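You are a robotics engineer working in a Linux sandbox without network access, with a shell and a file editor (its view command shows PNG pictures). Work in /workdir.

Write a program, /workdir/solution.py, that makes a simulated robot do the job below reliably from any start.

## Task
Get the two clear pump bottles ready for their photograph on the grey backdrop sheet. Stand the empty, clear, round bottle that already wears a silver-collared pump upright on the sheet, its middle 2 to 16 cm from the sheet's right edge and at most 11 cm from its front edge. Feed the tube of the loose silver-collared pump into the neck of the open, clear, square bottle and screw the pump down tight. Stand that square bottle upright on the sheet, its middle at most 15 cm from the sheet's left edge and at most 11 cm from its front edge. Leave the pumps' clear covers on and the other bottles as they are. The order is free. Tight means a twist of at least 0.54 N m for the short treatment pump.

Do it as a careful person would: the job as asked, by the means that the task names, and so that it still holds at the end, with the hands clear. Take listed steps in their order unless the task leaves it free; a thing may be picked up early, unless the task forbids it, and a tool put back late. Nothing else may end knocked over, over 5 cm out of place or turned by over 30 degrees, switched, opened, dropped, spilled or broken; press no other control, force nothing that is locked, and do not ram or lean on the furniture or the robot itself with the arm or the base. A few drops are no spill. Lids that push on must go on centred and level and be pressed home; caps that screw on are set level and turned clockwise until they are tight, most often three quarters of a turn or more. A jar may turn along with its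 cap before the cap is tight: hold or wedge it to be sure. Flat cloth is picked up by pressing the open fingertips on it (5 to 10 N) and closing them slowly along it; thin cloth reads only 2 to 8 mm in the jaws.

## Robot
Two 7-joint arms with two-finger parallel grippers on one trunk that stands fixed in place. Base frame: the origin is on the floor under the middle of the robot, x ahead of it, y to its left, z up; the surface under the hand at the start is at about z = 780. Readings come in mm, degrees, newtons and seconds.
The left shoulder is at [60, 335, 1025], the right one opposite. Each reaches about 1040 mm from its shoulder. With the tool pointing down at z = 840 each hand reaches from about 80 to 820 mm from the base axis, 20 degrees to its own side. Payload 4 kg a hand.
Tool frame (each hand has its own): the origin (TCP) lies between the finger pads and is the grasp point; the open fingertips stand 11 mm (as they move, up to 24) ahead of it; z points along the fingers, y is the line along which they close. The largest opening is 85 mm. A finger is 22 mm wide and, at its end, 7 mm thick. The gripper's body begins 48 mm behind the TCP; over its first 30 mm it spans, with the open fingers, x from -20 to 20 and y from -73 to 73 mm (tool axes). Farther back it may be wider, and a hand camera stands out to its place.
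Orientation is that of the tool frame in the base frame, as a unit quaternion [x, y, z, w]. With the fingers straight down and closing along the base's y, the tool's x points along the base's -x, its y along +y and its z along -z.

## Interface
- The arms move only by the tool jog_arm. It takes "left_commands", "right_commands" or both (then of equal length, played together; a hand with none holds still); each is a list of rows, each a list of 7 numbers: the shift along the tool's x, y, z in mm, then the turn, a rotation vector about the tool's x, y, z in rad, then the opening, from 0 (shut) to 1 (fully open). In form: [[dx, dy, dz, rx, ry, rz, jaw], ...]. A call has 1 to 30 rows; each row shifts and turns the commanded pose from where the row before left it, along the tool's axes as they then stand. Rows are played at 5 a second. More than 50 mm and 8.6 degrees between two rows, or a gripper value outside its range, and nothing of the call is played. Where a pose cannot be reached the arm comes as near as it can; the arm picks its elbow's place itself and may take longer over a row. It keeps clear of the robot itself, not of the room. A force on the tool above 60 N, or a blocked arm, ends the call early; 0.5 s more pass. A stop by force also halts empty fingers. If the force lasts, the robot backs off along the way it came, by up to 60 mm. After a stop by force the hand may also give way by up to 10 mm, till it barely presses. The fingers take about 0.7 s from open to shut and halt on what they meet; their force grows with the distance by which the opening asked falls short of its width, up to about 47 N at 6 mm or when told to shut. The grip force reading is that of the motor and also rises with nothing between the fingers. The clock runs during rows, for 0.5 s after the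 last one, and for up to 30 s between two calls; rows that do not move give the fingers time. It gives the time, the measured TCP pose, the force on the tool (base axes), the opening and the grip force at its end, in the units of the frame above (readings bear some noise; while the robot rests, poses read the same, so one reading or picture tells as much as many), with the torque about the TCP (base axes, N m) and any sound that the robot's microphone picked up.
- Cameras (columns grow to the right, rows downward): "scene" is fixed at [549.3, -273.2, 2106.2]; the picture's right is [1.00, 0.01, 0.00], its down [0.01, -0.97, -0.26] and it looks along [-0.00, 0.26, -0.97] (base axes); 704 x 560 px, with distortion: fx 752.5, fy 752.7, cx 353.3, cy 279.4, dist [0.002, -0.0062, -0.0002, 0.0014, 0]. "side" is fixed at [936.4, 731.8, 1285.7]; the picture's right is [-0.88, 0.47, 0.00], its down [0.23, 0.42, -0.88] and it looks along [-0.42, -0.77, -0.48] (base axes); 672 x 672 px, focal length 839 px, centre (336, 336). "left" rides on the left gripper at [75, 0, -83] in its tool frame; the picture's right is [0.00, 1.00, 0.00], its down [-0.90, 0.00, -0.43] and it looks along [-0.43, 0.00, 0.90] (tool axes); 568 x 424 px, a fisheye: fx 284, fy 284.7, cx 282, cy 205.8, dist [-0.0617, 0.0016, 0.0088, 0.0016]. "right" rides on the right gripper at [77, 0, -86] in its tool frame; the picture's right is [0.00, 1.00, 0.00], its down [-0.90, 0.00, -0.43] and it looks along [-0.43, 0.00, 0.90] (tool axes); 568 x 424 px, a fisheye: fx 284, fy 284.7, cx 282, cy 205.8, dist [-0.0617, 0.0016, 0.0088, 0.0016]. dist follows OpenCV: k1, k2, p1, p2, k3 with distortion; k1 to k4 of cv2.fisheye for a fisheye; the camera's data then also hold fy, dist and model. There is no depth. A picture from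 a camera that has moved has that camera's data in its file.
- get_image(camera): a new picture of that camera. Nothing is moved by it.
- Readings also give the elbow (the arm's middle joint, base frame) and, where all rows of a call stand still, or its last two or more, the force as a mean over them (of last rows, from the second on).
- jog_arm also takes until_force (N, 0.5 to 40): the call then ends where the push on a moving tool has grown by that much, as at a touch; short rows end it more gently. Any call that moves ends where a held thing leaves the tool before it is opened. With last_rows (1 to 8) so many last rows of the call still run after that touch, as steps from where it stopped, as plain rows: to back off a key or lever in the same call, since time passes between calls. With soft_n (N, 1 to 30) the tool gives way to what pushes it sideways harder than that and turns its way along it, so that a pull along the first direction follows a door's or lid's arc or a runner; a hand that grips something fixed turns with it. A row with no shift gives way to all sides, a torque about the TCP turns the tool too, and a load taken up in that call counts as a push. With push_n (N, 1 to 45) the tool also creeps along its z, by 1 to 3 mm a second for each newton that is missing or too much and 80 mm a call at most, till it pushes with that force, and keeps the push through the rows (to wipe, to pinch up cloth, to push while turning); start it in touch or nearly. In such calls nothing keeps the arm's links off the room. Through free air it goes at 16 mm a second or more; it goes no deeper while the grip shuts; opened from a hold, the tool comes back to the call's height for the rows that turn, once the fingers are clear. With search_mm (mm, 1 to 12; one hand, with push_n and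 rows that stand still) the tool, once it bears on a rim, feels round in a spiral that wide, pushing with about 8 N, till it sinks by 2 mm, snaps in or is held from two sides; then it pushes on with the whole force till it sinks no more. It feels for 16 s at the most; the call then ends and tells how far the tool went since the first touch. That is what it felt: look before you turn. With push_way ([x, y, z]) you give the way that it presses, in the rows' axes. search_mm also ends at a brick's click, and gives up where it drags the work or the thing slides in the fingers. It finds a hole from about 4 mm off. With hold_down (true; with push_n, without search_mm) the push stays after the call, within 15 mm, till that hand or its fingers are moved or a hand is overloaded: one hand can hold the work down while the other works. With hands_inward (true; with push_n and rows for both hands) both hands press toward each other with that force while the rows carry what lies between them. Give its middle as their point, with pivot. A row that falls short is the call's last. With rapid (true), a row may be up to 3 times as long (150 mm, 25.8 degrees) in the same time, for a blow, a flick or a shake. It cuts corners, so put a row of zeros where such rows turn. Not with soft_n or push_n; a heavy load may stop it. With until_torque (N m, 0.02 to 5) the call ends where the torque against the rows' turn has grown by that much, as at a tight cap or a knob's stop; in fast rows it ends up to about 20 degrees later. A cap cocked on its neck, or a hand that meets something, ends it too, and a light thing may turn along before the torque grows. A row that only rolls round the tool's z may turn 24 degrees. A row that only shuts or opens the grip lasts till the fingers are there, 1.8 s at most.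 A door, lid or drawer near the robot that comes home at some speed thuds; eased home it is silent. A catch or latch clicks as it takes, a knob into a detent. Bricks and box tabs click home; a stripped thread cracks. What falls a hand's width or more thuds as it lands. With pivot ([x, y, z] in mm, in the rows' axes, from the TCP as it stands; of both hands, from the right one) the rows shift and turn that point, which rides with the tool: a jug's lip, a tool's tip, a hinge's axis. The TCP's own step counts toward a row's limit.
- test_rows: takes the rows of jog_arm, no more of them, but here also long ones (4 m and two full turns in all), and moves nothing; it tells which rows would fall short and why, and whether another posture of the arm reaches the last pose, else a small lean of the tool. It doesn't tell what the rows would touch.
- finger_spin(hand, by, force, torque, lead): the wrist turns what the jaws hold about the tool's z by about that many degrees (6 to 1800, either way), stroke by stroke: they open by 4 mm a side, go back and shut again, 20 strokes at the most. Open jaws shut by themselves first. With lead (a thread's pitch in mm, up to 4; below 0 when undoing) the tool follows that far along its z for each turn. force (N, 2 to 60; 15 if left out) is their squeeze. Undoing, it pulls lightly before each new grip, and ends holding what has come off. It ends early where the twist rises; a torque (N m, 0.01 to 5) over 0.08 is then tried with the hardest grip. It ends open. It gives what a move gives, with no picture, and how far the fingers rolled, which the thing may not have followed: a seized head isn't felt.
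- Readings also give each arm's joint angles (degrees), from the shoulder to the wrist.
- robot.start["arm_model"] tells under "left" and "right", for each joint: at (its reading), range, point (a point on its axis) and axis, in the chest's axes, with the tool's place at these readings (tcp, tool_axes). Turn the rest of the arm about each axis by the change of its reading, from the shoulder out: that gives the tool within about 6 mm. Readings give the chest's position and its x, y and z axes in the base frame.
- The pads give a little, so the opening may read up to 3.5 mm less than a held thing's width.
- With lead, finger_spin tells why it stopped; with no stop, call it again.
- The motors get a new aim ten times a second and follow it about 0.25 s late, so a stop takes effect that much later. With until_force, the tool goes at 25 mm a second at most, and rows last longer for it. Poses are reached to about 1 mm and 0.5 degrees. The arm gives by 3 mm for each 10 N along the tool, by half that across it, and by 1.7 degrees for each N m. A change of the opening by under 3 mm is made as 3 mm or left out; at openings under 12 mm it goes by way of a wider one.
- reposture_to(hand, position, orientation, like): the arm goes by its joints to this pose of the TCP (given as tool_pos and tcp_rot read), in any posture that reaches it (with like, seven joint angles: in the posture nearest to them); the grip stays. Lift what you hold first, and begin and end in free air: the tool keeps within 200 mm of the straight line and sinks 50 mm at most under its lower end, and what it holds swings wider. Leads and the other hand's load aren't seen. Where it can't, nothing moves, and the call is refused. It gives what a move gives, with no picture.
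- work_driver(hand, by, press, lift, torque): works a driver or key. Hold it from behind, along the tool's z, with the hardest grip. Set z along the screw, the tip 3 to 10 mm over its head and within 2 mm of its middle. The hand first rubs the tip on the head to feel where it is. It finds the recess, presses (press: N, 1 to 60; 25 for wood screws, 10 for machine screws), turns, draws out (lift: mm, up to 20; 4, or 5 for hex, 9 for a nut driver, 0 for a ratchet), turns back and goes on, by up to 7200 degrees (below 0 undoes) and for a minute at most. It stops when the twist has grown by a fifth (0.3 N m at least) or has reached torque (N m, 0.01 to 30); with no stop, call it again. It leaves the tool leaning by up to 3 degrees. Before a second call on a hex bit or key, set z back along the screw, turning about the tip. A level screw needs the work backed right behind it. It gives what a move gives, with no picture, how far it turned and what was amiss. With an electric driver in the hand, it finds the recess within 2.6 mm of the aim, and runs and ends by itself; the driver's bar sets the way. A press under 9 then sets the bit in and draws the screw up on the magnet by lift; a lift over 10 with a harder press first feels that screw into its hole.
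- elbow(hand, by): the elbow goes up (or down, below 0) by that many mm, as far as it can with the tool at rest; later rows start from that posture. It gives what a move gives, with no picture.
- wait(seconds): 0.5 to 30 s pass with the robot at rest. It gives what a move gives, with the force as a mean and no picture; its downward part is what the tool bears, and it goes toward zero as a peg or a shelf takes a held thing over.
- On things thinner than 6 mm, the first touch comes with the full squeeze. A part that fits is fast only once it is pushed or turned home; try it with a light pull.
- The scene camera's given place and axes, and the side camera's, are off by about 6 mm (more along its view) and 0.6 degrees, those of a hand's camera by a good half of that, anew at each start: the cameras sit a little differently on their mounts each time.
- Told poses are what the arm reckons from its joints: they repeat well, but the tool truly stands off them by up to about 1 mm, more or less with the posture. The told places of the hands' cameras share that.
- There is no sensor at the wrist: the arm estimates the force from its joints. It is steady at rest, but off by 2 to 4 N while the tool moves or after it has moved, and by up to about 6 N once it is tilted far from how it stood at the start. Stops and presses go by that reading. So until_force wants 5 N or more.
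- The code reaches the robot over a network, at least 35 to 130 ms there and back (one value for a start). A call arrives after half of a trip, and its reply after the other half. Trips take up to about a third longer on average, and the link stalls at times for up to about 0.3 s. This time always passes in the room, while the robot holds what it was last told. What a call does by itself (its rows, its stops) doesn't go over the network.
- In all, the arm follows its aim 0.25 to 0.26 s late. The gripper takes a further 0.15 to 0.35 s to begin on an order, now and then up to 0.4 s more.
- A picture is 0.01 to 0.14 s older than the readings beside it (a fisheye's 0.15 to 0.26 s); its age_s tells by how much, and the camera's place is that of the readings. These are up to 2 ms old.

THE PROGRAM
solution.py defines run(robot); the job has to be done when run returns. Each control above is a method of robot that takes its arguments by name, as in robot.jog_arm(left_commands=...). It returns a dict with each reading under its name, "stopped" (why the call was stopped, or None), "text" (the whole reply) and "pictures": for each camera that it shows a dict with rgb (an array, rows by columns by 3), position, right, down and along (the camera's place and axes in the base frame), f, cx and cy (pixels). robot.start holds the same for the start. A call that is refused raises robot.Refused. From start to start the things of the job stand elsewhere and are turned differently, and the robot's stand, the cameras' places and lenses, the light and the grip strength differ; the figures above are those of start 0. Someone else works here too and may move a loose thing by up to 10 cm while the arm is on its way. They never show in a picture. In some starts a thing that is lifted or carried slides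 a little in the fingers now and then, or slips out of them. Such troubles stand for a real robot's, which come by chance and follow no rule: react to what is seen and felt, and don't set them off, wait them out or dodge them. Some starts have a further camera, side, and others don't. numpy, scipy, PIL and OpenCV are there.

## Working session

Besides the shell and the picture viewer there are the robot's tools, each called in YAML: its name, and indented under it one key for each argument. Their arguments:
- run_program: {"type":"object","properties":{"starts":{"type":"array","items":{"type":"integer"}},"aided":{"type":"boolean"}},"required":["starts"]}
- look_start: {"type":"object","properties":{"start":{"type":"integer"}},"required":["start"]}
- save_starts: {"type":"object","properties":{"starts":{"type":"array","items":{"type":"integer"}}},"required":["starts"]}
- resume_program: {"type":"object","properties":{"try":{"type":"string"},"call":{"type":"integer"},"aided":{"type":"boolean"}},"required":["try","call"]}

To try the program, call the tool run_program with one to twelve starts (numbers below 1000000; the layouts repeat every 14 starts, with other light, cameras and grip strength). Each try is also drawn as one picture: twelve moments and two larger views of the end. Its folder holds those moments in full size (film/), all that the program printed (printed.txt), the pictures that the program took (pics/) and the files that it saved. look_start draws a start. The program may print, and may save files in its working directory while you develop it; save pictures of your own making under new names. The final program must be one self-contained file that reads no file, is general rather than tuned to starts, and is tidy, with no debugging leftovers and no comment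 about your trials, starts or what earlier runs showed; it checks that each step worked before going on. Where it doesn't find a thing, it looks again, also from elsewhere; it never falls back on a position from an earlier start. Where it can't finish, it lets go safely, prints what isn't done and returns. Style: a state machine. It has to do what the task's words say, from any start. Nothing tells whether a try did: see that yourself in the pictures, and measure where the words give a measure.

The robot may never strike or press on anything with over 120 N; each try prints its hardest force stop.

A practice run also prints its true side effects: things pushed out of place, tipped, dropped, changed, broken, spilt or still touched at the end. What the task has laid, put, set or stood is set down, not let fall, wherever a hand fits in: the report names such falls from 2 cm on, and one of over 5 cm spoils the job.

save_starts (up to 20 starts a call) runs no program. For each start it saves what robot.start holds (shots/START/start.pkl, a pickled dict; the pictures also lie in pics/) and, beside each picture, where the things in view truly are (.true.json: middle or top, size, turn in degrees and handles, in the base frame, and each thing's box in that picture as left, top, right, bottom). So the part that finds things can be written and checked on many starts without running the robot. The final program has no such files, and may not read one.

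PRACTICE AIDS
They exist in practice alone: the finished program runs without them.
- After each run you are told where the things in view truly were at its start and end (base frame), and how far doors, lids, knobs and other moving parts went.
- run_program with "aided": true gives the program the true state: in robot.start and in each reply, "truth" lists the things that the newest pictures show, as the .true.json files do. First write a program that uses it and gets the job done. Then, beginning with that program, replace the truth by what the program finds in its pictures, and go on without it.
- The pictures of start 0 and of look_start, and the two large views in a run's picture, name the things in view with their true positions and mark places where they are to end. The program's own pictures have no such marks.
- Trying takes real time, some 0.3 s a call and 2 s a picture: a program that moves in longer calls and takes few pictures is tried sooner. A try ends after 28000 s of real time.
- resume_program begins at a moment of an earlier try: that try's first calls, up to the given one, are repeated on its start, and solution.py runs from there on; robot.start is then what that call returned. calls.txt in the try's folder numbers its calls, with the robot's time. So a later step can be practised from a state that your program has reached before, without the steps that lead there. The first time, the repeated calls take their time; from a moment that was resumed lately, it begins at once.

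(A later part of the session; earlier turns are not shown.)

run_program:
  starts: [468878,658048,972770,53363,854570,457153,95297,287955,207876,682380,860882,452601]

```text
start 468878: the program ran to its end; ended at 316 s after 159 calls; force stops 0; side effects: none; picture: runs/022_start468878/film.png
truly, at the start (base frame, mm): round bottle middle [808.0, -83.0, 799.0], turned 103.0 degrees; backdrop's right end top [768.0, -215.0, 780.0], turned -90.0 degrees; square bottle middle [594.0, 42.0, 838.0], turned -4.0 degrees; backdrop's left end top [768.0, 218.0, 780.0], turned -90.0 degrees; overcap middle [537.0, -154.0, 793.0], turned -90.0 degrees; clear square bottle pump head middle [535.0, -153.0, 793.0], slid to -0.0 (shut 0.0, open 5.0); short treatment pump middle [603.0, -154.0, 793.0], turned -90.0 degrees; round bottle middle [767.0, 61.0, 799.0], turned 2.0 degrees
truly, at the end (base frame, mm): round bottle middle [767.0, -213.0, 843.0], turned 56.0 degrees; backdrop's right end top [768.0, -215.0, 780.0], turned -90.0 degrees; square bottle middle [767.0, 216.0, 838.0], turned 45.0 degrees; backdrop's left end top [768.0, 218.0, 780.0], turned -90.0 degrees; overcap middle [767.0, -213.0, 924.0], turned 56.0 degrees; clear round bottle pump head middle [767.0, -213.0, 925.0], slid to -0.0 (shut 0.0, open 5.0); overcap middle [767.0, 216.0, 915.0], turned -47.0 degrees; clear square bottle pump head middle [767.0, 216.0, 917.0], slid to -0.0 (shut 0.0, open 5.0); treatment pump middle [767.0, -213.0, 853.0], turned 56.0 degrees; short treatment pump middle [767.0, 216.0, 849.0], turned -47.0 degrees; round bottle middle [767.0, 61.0, 799.0], turned 2.0 degrees; round bottle middle [805.0, 61.0, 799.0], turned 2.0 degrees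; round bottle middle [843.0, 62.0, 799.0], turned 1.0 degrees; slim bottle middle [845.0, 360.0, 854.0], turned -90.0 degrees; round bottle middle [880.0, 64.0, 799.0], turned -179.0 degrees
truly, parts that move: clear square bottle pump head slides from 0 (shut) to 5 (open) mm: -0 at the start, -0 to -0 on the way, -0 at the end; clear round bottle pump head slides from 0 (shut) to 5 (open) mm: -0 at the start, -0 to -0 on the way, -0 at the end; clear lotion sample bottle pump head slides from 0 (shut) to 5 (open) mm: -0 at the start, -0 to -0 on the way, -0 at the end
Both bottles stand ready on the sheet.

start 658048: the program ran to its end; ended at 317 s after 159 calls; force stops 0; side effects: none; picture: runs/022_start658048/film.png
truly, at the start (base frame, mm): round bottle middle [808.0, -134.0, 799.0], turned 103.0 degrees; backdrop's right end top [768.0, -265.0, 780.0], turned -90.0 degrees; square bottle middle [600.0, 16.0, 838.0], turned -29.0 degrees; backdrop's left end top [768.0, 168.0, 780.0], turned -90.0 degrees; overcap middle [537.0, -221.0, 794.0], turned -89.0 degrees; clear square bottle pump head middle [535.0, -221.0, 794.0], slid to -0.0 (shut 0.0, open 5.0); short treatment pump middle [603.0, -221.0, 794.0], turned -89.0 degrees
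truly, at the end (base frame, mm): round bottle middle [760.0, -274.0, 843.0], turned 56.0 degrees; backdrop's right end top [768.0, -265.0, 780.0], turned -90.0 degrees; square bottle middle [762.0, 168.0, 839.0], turned -45.0 degrees; backdrop's left end top [768.0, 168.0, 780.0], turned -90.0 degrees; overcap middle [762.0, 168.0, 915.0], turned -114.0 degrees; overcap middle [760.0, -274.0, 923.0], turned 56.0 degrees; clear square bottle pump head middle [762.0, 168.0, 917.0], slid to -0.0 (shut 0.0, open 5.0); clear round bottle pump head middle [760.0, -274.0, 925.0], slid to -0.0 (shut 0.0, open 5.0); short treatment pump middle [762.0, 168.0, 849.0], turned -114.0 degrees; treatment pump middle [760.0, -274.0, 853.0], turned 56.0 degrees; round bottle middle [767.0, 11.0, 799.0], turned 2.0 degrees; round bottle middle [805.0, 11.0, 799.0], turned 2.0 degrees; slim bottle middle [845.0, 310.0, 854.0], turned -90.0 degrees; round bottle middle [843.0, 12.0, 799.0], turned 1.0 degrees; overcap middle [840.0, 445.0, 946.0], turned -90.0 degrees; brown slim bottle pump head middle [840.0, 445.0, 948.0], slid to -0.0 (shut 0.0, open 5.0)
truly, parts that move: clear square bottle pump head slides from 0 (shut) to 5 (open) mm: -0 at the start, -0 to -0 on the way, -0 at the end; brown slim bottle pump head slides from 0 (shut) to 5 (open) mm: -0 at the start, -0 to -0 on the way, -0 at the end; clear round bottle pump head slides from 0 (shut) to 5 (open) mm: -0 at the start, -0 to -0 on the way, -0 at the end; clear lotion sample bottle pump head slides from 0 (shut) to 5 (open) mm: -0 at the start, -0 to -0 on the way, -0 at the end
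Both bottles stand ready on the sheet.

start 972770: the program ran to its end; ended at 305 s after 158 calls; force stops 0; side effects: none; picture: runs/022_start972770/film.png
truly, at the start (base frame, mm): round bottle middle [708.0, -134.0, 799.0], turned 103.0 degrees; backdrop's right end top [668.0, -265.0, 780.0], turned -90.0 degrees; square bottle middle [503.0, 6.0, 838.0], turned 121.0 degrees; backdrop's left end top [668.0, 168.0, 780.0], turned -90.0 degrees; short treatment pump middle [503.0, -221.0, 794.0], turned -89.0 degrees; clear square bottle pump head middle [435.0, -221.0, 794.0], slid to -0.0 (shut 0.0, open 5.0); overcap middle [437.0, -221.0, 794.0], turned -89.0 degrees; treatment pump middle [718.0, -131.0, 799.0], turned 103.0 degrees; round bottle middle [667.0, 11.0, 799.0], turned 2.0 degrees; clear round bottle pump head middle [789.0, -115.0, 799.0], slid to -0.0 (shut 0.0, open 5.0); overcap middle [787.0, -115.0, 799.0], turned 103.0 degrees; round bottle middle [705.0, 11.0, 799.0], turned 2.0 degrees; overcap middle [777.0, -547.0, 927.0], turned -90.0 degrees; clear lotion sample bottle pump head middle [777.0, -547.0, 929.0], slid to -0.0 (shut 0.0, open 5.0); drip tray middle [725.0, -495.0, 791.0], turned -90.0 degrees; round bottle middle [743.0, 12.0, 799.0], turned 1.0 degrees
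truly, at the end (base frame, mm): round bottle middle [665.0, -270.0, 843.0], turned 57.0 degrees; backdrop's right end top [668.0, -265.0, 780.0], turned -90.0 degrees; square bottle middle [667.0, 170.0, 839.0], turned 135.0 degrees; backdrop's left end top [668.0, 168.0, 780.0], turned -90.0 degrees; overcap middle [667.0, 170.0, 915.0], turned -106.0 degrees; clear square bottle pump head middle [667.0, 171.0, 917.0], slid to -0.0 (shut 0.0, open 5.0); overcap middle [665.0, -269.0, 924.0], turned 57.0 degrees; clear round bottle pump head middle [665.0, -269.0, 925.0], slid to -0.0 (shut 0.0, open 5.0); short treatment pump middle [667.0, 170.0, 849.0], turned -106.0 degrees; treatment pump middle [665.0, -270.0, 853.0], turned 57.0 degrees; round bottle middle [667.0, 11.0, 799.0], turned 2.0 degrees; slim bottle middle [745.0, 310.0, 854.0], turned -90.0 degrees; round bottle middle [705.0, 11.0, 799.0], turned 2.0 degrees; round bottle middle [743.0, 12.0, 799.0], turned 1.0 degrees; overcap middle [740.0, 445.0, 946.0], turned -90.0 degrees; brown slim bottle pump head middle [740.0, 445.0, 948.0], slid to -0.0 (shut 0.0, open 5.0)
truly, parts that move: clear square bottle pump head slides from 0 (shut) to 5 (open) mm: -0 at the start, -0 to -0 on the way, -0 at the end; clear round bottle pump head slides from 0 (shut) to 5 (open) mm: -0 at the start, -0 to -0 on the way, -0 at the end; clear lotion sample bottle pump head slides from 0 (shut) to 5 (open) mm: -0 at the start, -0 to -0 on the way, -0 at the end; brown slim bottle pump head slides from 0 (shut) to 5 (open) mm: -0 at the start, -0 to -0 on the way, -0 at the end
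Both bottles stand ready on the sheet.

start 53363: the program ran to its end; ended at 327 s after 163 calls; force stops 0; side effects: none; picture: runs/022_start53363/film.png
truly, at the start (base frame, mm): round bottle middle [758.0, -84.0, 799.0], turned 103.0 degrees; backdrop's right end top [718.0, -215.0, 780.0], turned -90.0 degrees; square bottle middle [575.0, 68.0, 838.0], turned -74.0 degrees; backdrop's left end top [718.0, 218.0, 780.0], turned -90.0 degrees; short treatment pump middle [553.0, -171.0, 794.0], turned -89.0 degrees; clear square bottle pump head middle [485.0, -171.0, 794.0], slid to -0.0 (shut 0.0, open 5.0); overcap middle [487.0, -171.0, 794.0], turned -89.0 degrees; round bottle middle [717.0, 61.0, 799.0], turned 2.0 degrees; treatment pump middle [768.0, -81.0, 799.0], turned 103.0 degrees; clear round bottle pump head middle [839.0, -65.0, 799.0], slid to -0.0 (shut 0.0, open 5.0); overcap middle [837.0, -66.0, 799.0], turned 103.0 degrees; round bottle middle [755.0, 61.0, 799.0], turned 2.0 degrees; drip tray middle [775.0, -445.0, 791.0], turned -90.0 degrees
truly, at the end (base frame, mm): round bottle middle [718.0, -213.0, 843.0], turned 56.0 degrees; backdrop's right end top [718.0, -215.0, 780.0], turned -90.0 degrees; square bottle middle [720.0, 216.0, 839.0], turned -46.0 degrees; backdrop's left end top [718.0, 218.0, 780.0], turned -90.0 degrees; overcap middle [718.0, -213.0, 923.0], turned 56.0 degrees; clear round bottle pump head middle [718.0, -213.0, 925.0], slid to -0.0 (shut 0.0, open 5.0); overcap middle [720.0, 216.0, 915.0], turned -114.0 degrees; clear square bottle pump head middle [720.0, 216.0, 917.0], slid to -0.0 (shut 0.0, open 5.0); treatment pump middle [718.0, -213.0, 853.0], turned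 56.0 degrees; short treatment pump middle [720.0, 216.0, 849.0], turned -114.0 degrees; round bottle middle [717.0, 61.0, 799.0], turned 2.0 degrees; round bottle middle [755.0, 61.0, 799.0], turned 2.0 degrees; round bottle middle [793.0, 62.0, 799.0], turned 1.0 degrees; round bottle middle [830.0, 64.0, 799.0], turned -179.0 degrees; slim bottle middle [795.0, 360.0, 854.0], turned -90.0 degrees; overcap middle [827.0, -497.0, 927.0], turned -90.0 degrees
truly, parts that move: clear square bottle pump head slides from 0 (shut) to 5 (open) mm: -0 at the start, -0 to -0 on the way, -0 at the end; clear round bottle pump head slides from 0 (shut) to 5 (open) mm: -0 at the start, -0 to -0 on the way, -0 at the end; clear lotion sample bottle pump head slides from 0 (shut) to 5 (open) mm: -0 at the start, -0 to -0 on the way, -0 at the end
Both bottles stand ready on the sheet.

start 854570: the program ran to its end; ended at 441 s after 242 calls; force stops 0; side effects: none; picture: runs/022_start854570/film.png
truly, at the start (base frame, mm): round bottle middle [758.0, -84.0, 799.0], turned 103.0 degrees; backdrop's right end top [718.0, -215.0, 780.0], turned -90.0 degrees; square bottle middle [571.0, 68.0, 838.0], turned 26.0 degrees; backdrop's left end top [718.0, 218.0, 780.0], turned -90.0 degrees; overcap middle [487.0, -171.0, 794.0], turned -89.0 degrees; clear square bottle pump head middle [485.0, -171.0, 794.0], slid to -0.0 (shut 0.0, open 5.0); short treatment pump middle [553.0, -171.0, 794.0], turned -89.0 degrees; round bottle middle [717.0, 61.0, 799.0], turned 2.0 degrees
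truly, at the end (base frame, mm): round bottle middle [713.0, -217.0, 843.0], turned 56.0 degrees; backdrop's right end top [718.0, -215.0, 780.0], turned -90.0 degrees; square bottle middle [720.0, 212.0, 838.0], turned 45.0 degrees; backdrop's left end top [718.0, 218.0, 780.0], turned -90.0 degrees; overcap middle [713.0, -217.0, 923.0], turned 56.0 degrees; clear round bottle pump head middle [713.0, -217.0, 925.0], slid to -0.0 (shut 0.0, open 5.0); overcap middle [720.0, 212.0, 915.0], turned -138.0 degrees; clear square bottle pump head middle [720.0, 212.0, 917.0], slid to -0.0 (shut 0.0, open 5.0); treatment pump middle [713.0, -217.0, 853.0], turned 56.0 degrees; short treatment pump middle [720.0, 212.0, 849.0], turned -138.0 degrees; round bottle middle [717.0, 61.0, 799.0], turned 2.0 degrees; round bottle middle [755.0, 61.0, 799.0], turned 2.0 degrees; round bottle middle [793.0, 62.0, 799.0], turned 1.0 degrees; round bottle middle [830.0, 64.0, 799.0], turned -179.0 degrees; slim bottle middle [795.0, 360.0, 854.0], turned -90.0 degrees; overcap middle [827.0, -497.0, 927.0], turned -90.0 degrees
truly, parts that move: clear square bottle pump head slides from 0 (shut) to 5 (open) mm: -0 at the start, -0 to -0 on the way, -0 at the end; clear round bottle pump head slides from 0 (shut) to 5 (open) mm: -0 at the start, -0 to -0 on the way, -0 at the end; clear lotion sample bottle pump head slides from 0 (shut) to 5 (open) mm: -0 at the start, -0 to -0 on the way, -0 at the end
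fetch_pump: the loose pump slipped out of the right hand
Both bottles stand ready on the sheet.

start 457153: the program ran to its end; ended at 328 s after 159 calls; force stops 0; side effects: none; picture: runs/022_start457153/film.png
truly, at the start (base frame, mm): round bottle middle [758.0, -84.0, 799.0], turned 103.0 degrees; backdrop's right end top [718.0, -215.0, 780.0], turned -90.0 degrees; square bottle middle [577.0, 70.0, 838.0], turned -90.0 degrees; backdrop's left end top [718.0, 218.0, 780.0], turned -90.0 degrees; overcap middle [487.0, -171.0, 794.0], turned -89.0 degrees; clear square bottle pump head middle [485.0, -171.0, 794.0], slid to -0.0 (shut 0.0, open 5.0); short treatment pump middle [553.0, -171.0, 794.0], turned -89.0 degrees; round bottle middle [717.0, 61.0, 799.0], turned 2.0 degrees; round bottle middle [755.0, 61.0, 799.0], turned 2.0 degrees
truly, at the end (base frame, mm): round bottle middle [716.0, -214.0, 843.0], turned 57.0 degrees; backdrop's right end top [718.0, -215.0, 780.0], turned -90.0 degrees; square bottle middle [718.0, 218.0, 839.0], turned -47.0 degrees; backdrop's left end top [718.0, 218.0, 780.0], turned -90.0 degrees; overcap middle [716.0, -214.0, 923.0], turned 57.0 degrees; clear round bottle pump head middle [716.0, -214.0, 925.0], slid to -0.0 (shut 0.0, open 5.0); overcap middle [718.0, 218.0, 915.0], turned -112.0 degrees; clear square bottle pump head middle [718.0, 218.0, 917.0], slid to -0.0 (shut 0.0, open 5.0); treatment pump middle [716.0, -214.0, 853.0], turned 57.0 degrees; short treatment pump middle [718.0, 218.0, 849.0], turned -112.0 degrees; round bottle middle [717.0, 61.0, 799.0], turned 2.0 degrees; round bottle middle [755.0, 61.0, 799.0], turned 2.0 degrees; round bottle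 middle [793.0, 62.0, 799.0], turned 1.0 degrees; round bottle middle [830.0, 64.0, 799.0], turned -179.0 degrees; slim bottle middle [795.0, 360.0, 854.0], turned -90.0 degrees; slim bottle middle [785.0, 425.0, 854.0], turned -90.0 degrees
truly, parts that move: clear square bottle pump head slides from 0 (shut) to 5 (open) mm: -0 at the start, -0 to -0 on the way, -0 at the end; clear round bottle pump head slides from 0 (shut) to 5 (open) mm: -0 at the start, -0 to -0 on the way, -0 at the end; clear lotion sample bottle pump head slides from 0 (shut) to 5 (open) mm: -0 at the start, -0 to -0 on the way, -0 at the end
Both bottles stand ready on the sheet.

start 95297: the program ran to its end; ended at 301 s after 158 calls; force stops 0; side effects: none; picture: runs/022_start95297/film.png
truly, at the start (base frame, mm): round bottle middle [758.0, -84.0, 799.0], turned 103.0 degrees; backdrop's right end top [718.0, -215.0, 780.0], turned -90.0 degrees; square bottle middle [540.0, 39.0, 838.0], turned 141.0 degrees; backdrop's left end top [718.0, 218.0, 780.0], turned -90.0 degrees; overcap middle [487.0, -154.0, 793.0], turned -90.0 degrees; clear square bottle pump head middle [485.0, -154.0, 793.0], slid to -0.0 (shut 0.0, open 5.0); short treatment pump middle [553.0, -154.0, 793.0], turned -90.0 degrees; round bottle middle [717.0, 61.0, 799.0], turned 2.0 degrees; round bottle middle [755.0, 61.0, 799.0], turned 2.0 degrees
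truly, at the end (base frame, mm): round bottle middle [710.0, -222.0, 843.0], turned 56.0 degrees; backdrop's right end top [718.0, -215.0, 780.0], turned -90.0 degrees; square bottle middle [715.0, 215.0, 838.0], turned 135.0 degrees; backdrop's left end top [718.0, 218.0, 780.0], turned -90.0 degrees; overcap middle [710.0, -222.0, 924.0], turned 56.0 degrees; clear round bottle pump head middle [710.0, -222.0, 925.0], slid to -0.0 (shut 0.0, open 5.0); overcap middle [715.0, 215.0, 915.0], turned -45.0 degrees; clear square bottle pump head middle [715.0, 215.0, 917.0], slid to -0.0 (shut 0.0, open 5.0); treatment pump middle [710.0, -222.0, 853.0], turned 56.0 degrees; short treatment pump middle [715.0, 215.0, 849.0], turned -45.0 degrees; round bottle middle [717.0, 61.0, 799.0], turned 2.0 degrees; round bottle middle [755.0, 61.0, 799.0], turned 2.0 degrees; round bottle middle [793.0, 62.0, 799.0], turned 1.0 degrees; round bottle middle [830.0, 64.0, 799.0], turned -179.0 degrees; slim bottle middle [795.0, 360.0, 854.0], turned -90.0 degrees; slim bottle middle [785.0, 425.0, 854.0], turned -90.0 degrees
truly, parts that move: clear square bottle pump head slides from 0 (shut) to 5 (open) mm: -0 at the start, -0 to -0 on the way, -0 at the end; clear round bottle pump head slides from 0 (shut) to 5 (open) mm: -0 at the start, -0 to -0 on the way, -0 at the end; clear lotion sample bottle pump head slides from 0 (shut) to 5 (open) mm: -0 at the start, -0 to -0 on the way, -0 at the end
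Both bottles stand ready on the sheet.

start 287955: the program ran to its end; ended at 323 s after 160 calls; force stops 0; side effects: none; picture: runs/022_start287955/film.png
truly, at the start (base frame, mm): round bottle middle [808.0, -133.0, 799.0], turned 103.0 degrees; backdrop's right end top [768.0, -265.0, 780.0], turned -90.0 degrees; square bottle middle [611.0, 15.0, 838.0], turned 99.0 degrees; backdrop's left end top [768.0, 168.0, 780.0], turned -90.0 degrees; overcap middle [537.0, -221.0, 794.0], turned -89.0 degrees; clear square bottle pump head middle [535.0, -221.0, 794.0], slid to -0.0 (shut 0.0, open 5.0); short treatment pump middle [603.0, -221.0, 794.0], turned -89.0 degrees; round bottle middle [767.0, 11.0, 799.0], turned 2.0 degrees
truly, at the end (base frame, mm): round bottle middle [767.0, -266.0, 843.0], turned 56.0 degrees; backdrop's right end top [768.0, -265.0, 780.0], turned -90.0 degrees; square bottle middle [766.0, 165.0, 838.0], turned 135.0 degrees; backdrop's left end top [768.0, 168.0, 780.0], turned -90.0 degrees; overcap middle [767.0, -266.0, 923.0], turned 56.0 degrees; clear round bottle pump head middle [767.0, -266.0, 925.0], slid to -0.0 (shut 0.0, open 5.0); overcap middle [766.0, 165.0, 915.0], turned -116.0 degrees; clear square bottle pump head middle [766.0, 165.0, 917.0], slid to -0.0 (shut 0.0, open 5.0); treatment pump middle [767.0, -266.0, 853.0], turned 56.0 degrees; short treatment pump middle [766.0, 165.0, 849.0], turned -116.0 degrees; round bottle middle [767.0, 11.0, 799.0], turned 2.0 degrees; round bottle middle [805.0, 11.0, 799.0], turned 2.0 degrees; slim bottle middle [845.0, 310.0, 854.0], turned -90.0 degrees; round bottle middle [843.0, 12.0, 799.0], turned 1.0 degrees; overcap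 middle [840.0, 445.0, 946.0], turned -90.0 degrees; brown slim bottle pump head middle [840.0, 445.0, 948.0], slid to -0.0 (shut 0.0, open 5.0)
truly, parts that move: clear square bottle pump head slides from 0 (shut) to 5 (open) mm: -0 at the start, -0 to -0 on the way, -0 at the end; brown slim bottle pump head slides from 0 (shut) to 5 (open) mm: -0 at the start, -0 to -0 on the way, -0 at the end; clear round bottle pump head slides from 0 (shut) to 5 (open) mm: -0 at the start, -0 to -0 on the way, -0 at the end; clear lotion sample bottle pump head slides from 0 (shut) to 5 (open) mm: -0 at the start, -0 to -0 on the way, -0 at the end
Both bottles stand ready on the sheet.

start 207876: the program ran to its end; ended at 333 s after 160 calls; force stops 0; side effects: none; picture: runs/022_start207876/film.png
truly, at the start (base frame, mm): round bottle middle [808.0, -83.0, 799.0], turned 103.0 degrees; backdrop's right end top [768.0, -215.0, 780.0], turned -90.0 degrees; square bottle middle [594.0, 42.0, 838.0], turned -4.0 degrees; backdrop's left end top [768.0, 218.0, 780.0], turned -90.0 degrees; overcap middle [537.0, -171.0, 794.0], turned -89.0 degrees; clear square bottle pump head middle [535.0, -171.0, 794.0], slid to -0.0 (shut 0.0, open 5.0); short treatment pump middle [603.0, -171.0, 794.0], turned -89.0 degrees; round bottle middle [767.0, 61.0, 799.0], turned 2.0 degrees
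truly, at the end (base frame, mm): round bottle middle [768.0, -215.0, 843.0], turned 56.0 degrees; backdrop's right end top [768.0, -215.0, 780.0], turned -90.0 degrees; square bottle middle [766.0, 219.0, 838.0], turned -44.0 degrees; backdrop's left end top [768.0, 218.0, 780.0], turned -90.0 degrees; overcap middle [768.0, -215.0, 923.0], turned 56.0 degrees; clear round bottle pump head middle [768.0, -215.0, 925.0], slid to -0.0 (shut 0.0, open 5.0); overcap middle [766.0, 219.0, 915.0], turned -120.0 degrees; clear square bottle pump head middle [766.0, 219.0, 917.0], slid to -0.0 (shut 0.0, open 5.0); treatment pump middle [768.0, -215.0, 853.0], turned 56.0 degrees; short treatment pump middle [766.0, 219.0, 849.0], turned -120.0 degrees; round bottle middle [767.0, 61.0, 799.0], turned 2.0 degrees; round bottle middle [805.0, 61.0, 799.0], turned 2.0 degrees; round bottle middle [843.0, 62.0, 799.0], turned 1.0 degrees; slim bottle middle [845.0, 360.0, 854.0], turned -90.0 degrees; round bottle middle [880.0, 64.0, 799.0], turned -179.0 degrees
truly, parts that move: clear square bottle pump head slides from 0 (shut) to 5 (open) mm: -0 at the start, -0 to -0 on the way, -0 at the end; clear round bottle pump head slides from 0 (shut) to 5 (open) mm: -0 at the start, -0 to -0 on the way, -0 at the end; clear lotion sample bottle pump head slides from 0 (shut) to 5 (open) mm: -0 at the start, -0 to -0 on the way, -0 at the end
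Both bottles stand ready on the sheet.

start 682380: the program ran to its end; ended at 311 s after 159 calls; force stops 0; side effects: none; picture: runs/022_start682380/film.png
truly, at the start (base frame, mm): round bottle middle [808.0, -134.0, 799.0], turned 103.0 degrees; backdrop's right end top [768.0, -265.0, 780.0], turned -90.0 degrees; square bottle middle [600.0, 16.0, 838.0], turned -29.0 degrees; backdrop's left end top [768.0, 168.0, 780.0], turned -90.0 degrees; overcap middle [537.0, -221.0, 794.0], turned -89.0 degrees; clear square bottle pump head middle [535.0, -221.0, 794.0], slid to -0.0 (shut 0.0, open 5.0); short treatment pump middle [603.0, -221.0, 794.0], turned -89.0 degrees; round bottle middle [767.0, 11.0, 799.0], turned 2.0 degrees
truly, at the end (base frame, mm): round bottle middle [768.0, -261.0, 843.0], turned 57.0 degrees; backdrop's right end top [768.0, -265.0, 780.0], turned -90.0 degrees; square bottle middle [767.0, 167.0, 838.0], turned -48.0 degrees; backdrop's left end top [768.0, 168.0, 780.0], turned -90.0 degrees; overcap middle [767.0, 167.0, 915.0], turned -113.0 degrees; clear square bottle pump head middle [768.0, 167.0, 917.0], slid to -0.0 (shut 0.0, open 5.0); overcap middle [768.0, -261.0, 923.0], turned 57.0 degrees; clear round bottle pump head middle [768.0, -261.0, 925.0], slid to -0.0 (shut 0.0, open 5.0); short treatment pump middle [767.0, 167.0, 849.0], turned -113.0 degrees; treatment pump middle [768.0, -261.0, 853.0], turned 57.0 degrees; round bottle middle [767.0, 11.0, 799.0], turned 2.0 degrees; round bottle middle [805.0, 11.0, 799.0], turned 2.0 degrees; slim bottle middle [845.0, 310.0, 854.0], turned -90.0 degrees; round bottle middle [843.0, 12.0, 799.0], turned 1.0 degrees; overcap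 middle [840.0, 445.0, 946.0], turned -90.0 degrees; brown slim bottle pump head middle [840.0, 445.0, 948.0], slid to -0.0 (shut 0.0, open 5.0)
truly, parts that move: clear square bottle pump head slides from 0 (shut) to 5 (open) mm: -0 at the start, -0 to -0 on the way, -0 at the end; brown slim bottle pump head slides from 0 (shut) to 5 (open) mm: -0 at the start, -0 to -0 on the way, -0 at the end; clear round bottle pump head slides from 0 (shut) to 5 (open) mm: -0 at the start, -0 to -0 on the way, -0 at the end; clear lotion sample bottle pump head slides from 0 (shut) to 5 (open) mm: -0 at the start, -0 to -0 on the way, -0 at the end
Both bottles stand ready on the sheet.

start 860882: the program ran to its end; ended at 301 s after 158 calls; force stops 0; side effects: none; picture: runs/022_start860882/film.png
truly, at the start (base frame, mm): round bottle middle [708.0, -134.0, 799.0], turned 103.0 degrees; backdrop's right end top [668.0, -265.0, 780.0], turned -90.0 degrees; square bottle middle [503.0, 6.0, 838.0], turned 121.0 degrees; backdrop's left end top [668.0, 168.0, 780.0], turned -90.0 degrees; clear square bottle pump head middle [435.0, -221.0, 794.0], slid to -0.0 (shut 0.0, open 5.0); overcap middle [437.0, -221.0, 794.0], turned -89.0 degrees; short treatment pump middle [503.0, -221.0, 794.0], turned -89.0 degrees; round bottle middle [667.0, 11.0, 799.0], turned 2.0 degrees; round bottle middle [705.0, 11.0, 799.0], turned 2.0 degrees; round bottle middle [743.0, 12.0, 799.0], turned 1.0 degrees; slim bottle middle [745.0, 310.0, 854.0], turned -90.0 degrees; overcap middle [777.0, -547.0, 927.0], turned -90.0 degrees; clear lotion sample bottle pump head middle [777.0, -547.0, 929.0], slid to -0.0 (shut 0.0, open 5.0); treatment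 pump middle [777.0, -547.0, 857.0], turned -90.0 degrees; drip tray middle [725.0, -495.0, 791.0], turned -90.0 degrees; round bottle middle [780.0, 14.0, 799.0], turned -179.0 degrees
truly, at the end (base frame, mm): round bottle middle [668.0, -262.0, 843.0], turned 56.0 degrees; backdrop's right end top [668.0, -265.0, 780.0], turned -90.0 degrees; square bottle middle [667.0, 166.0, 838.0], turned 135.0 degrees; backdrop's left end top [668.0, 168.0, 780.0], turned -90.0 degrees; overcap middle [667.0, 166.0, 915.0], turned -117.0 degrees; clear square bottle pump head middle [667.0, 166.0, 917.0], slid to -0.0 (shut 0.0, open 5.0); overcap middle [668.0, -262.0, 923.0], turned 56.0 degrees; clear round bottle pump head middle [668.0, -262.0, 925.0], slid to -0.0 (shut 0.0, open 5.0); short treatment pump middle [667.0, 166.0, 849.0], turned -117.0 degrees; treatment pump middle [668.0, -262.0, 853.0], turned 56.0 degrees; round bottle middle [667.0, 11.0, 799.0], turned 2.0 degrees; slim bottle middle [745.0, 310.0, 854.0], turned -90.0 degrees; round bottle middle [705.0, 11.0, 799.0], turned 2.0 degrees; round bottle middle [743.0, 12.0, 799.0], turned 1.0 degrees; overcap middle [740.0, 445.0, 946.0], turned -90.0 degrees; brown slim bottle pump head middle [740.0, 445.0, 948.0], slid to -0.0 (shut 0.0, open 5.0)
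truly, parts that move: clear square bottle pump head slides from 0 (shut) to 5 (open) mm: -0 at the start, -0 to -0 on the way, -0 at the end; clear lotion sample bottle pump head slides from 0 (shut) to 5 (open) mm: -0 at the start, -0 to -0 on the way, -0 at the end; brown slim bottle pump head slides from 0 (shut) to 5 (open) mm: -0 at the start, -0 to -0 on the way, -0 at the end; clear round bottle pump head slides from 0 (shut) to 5 (open) mm: -0 at the start, -0 to -0 on the way, -0 at the end
Both bottles stand ready on the sheet.

start 452601: the program ran to its end; ended at 315 s after 162 calls; force stops 0; side effects: none; picture: runs/022_start452601/film.png
truly, at the start (base frame, mm): round bottle middle [758.0, -83.0, 799.0], turned 103.0 degrees; backdrop's right end top [718.0, -215.0, 780.0], turned -90.0 degrees; square bottle middle [575.0, 68.0, 838.0], turned -74.0 degrees; backdrop's left end top [718.0, 218.0, 780.0], turned -90.0 degrees; short treatment pump middle [553.0, -171.0, 794.0], turned -89.0 degrees; clear square bottle pump head middle [485.0, -171.0, 794.0], slid to -0.0 (shut 0.0, open 5.0); overcap middle [487.0, -171.0, 794.0], turned -89.0 degrees; round bottle middle [717.0, 61.0, 799.0], turned 2.0 degrees; round bottle middle [755.0, 61.0, 799.0], turned 2.0 degrees; round bottle middle [793.0, 62.0, 799.0], turned 1.0 degrees; slim bottle middle [795.0, 360.0, 854.0], turned -90.0 degrees; round bottle middle [830.0, 64.0, 799.0], turned -179.0 degrees; treatment pump middle [768.0, -81.0, 799.0], turned 103.0 degrees; slim bottle middle [785.0, 425.0, 854.0], turned -90.0 degrees; clear round bottle pump head middle [839.0, -65.0, 799.0], slid to -0.0 (shut 0.0, open 5.0); overcap middle [837.0, -65.0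, 799.0], turned 103.0 degrees
truly, at the end (base frame, mm): round bottle middle [717.0, -214.0, 843.0], turned 56.0 degrees; backdrop's right end top [718.0, -215.0, 780.0], turned -90.0 degrees; square bottle middle [716.0, 219.0, 838.0], turned -46.0 degrees; backdrop's left end top [718.0, 218.0, 780.0], turned -90.0 degrees; overcap middle [717.0, -214.0, 923.0], turned 56.0 degrees; clear round bottle pump head middle [716.0, -213.0, 925.0], slid to -0.0 (shut 0.0, open 5.0); treatment pump middle [717.0, -214.0, 853.0], turned 56.0 degrees; overcap middle [716.0, 219.0, 915.0], turned -114.0 degrees; clear square bottle pump head middle [716.0, 219.0, 917.0], slid to -0.0 (shut 0.0, open 5.0); short treatment pump middle [716.0, 219.0, 849.0], turned -114.0 degrees; round bottle middle [717.0, 61.0, 799.0], turned 2.0 degrees; round bottle middle [755.0, 61.0, 799.0], turned 2.0 degrees; round bottle middle [793.0, 62.0, 799.0], turned 1.0 degrees; round bottle middle [830.0, 64.0, 799.0], turned -179.0 degrees; slim bottle middle [795.0, 360.0, 854.0], turned -90.0 degrees; overcap middle [827.0, -497.0, 927.0], turned -90.0 degrees
truly, parts that move: clear square bottle pump head slides from 0 (shut) to 5 (open) mm: -0 at the start, -0 to -0 on the way, -0 at the end; clear round bottle pump head slides from 0 (shut) to 5 (open) mm: -0 at the start, -0 to -0 on the way, -0 at the end; clear lotion sample bottle pump head slides from 0 (shut) to 5 (open) mm: -0 at the start, -0 to -0 on the way, -0 at the end
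Both bottles stand ready on the sheet.
```

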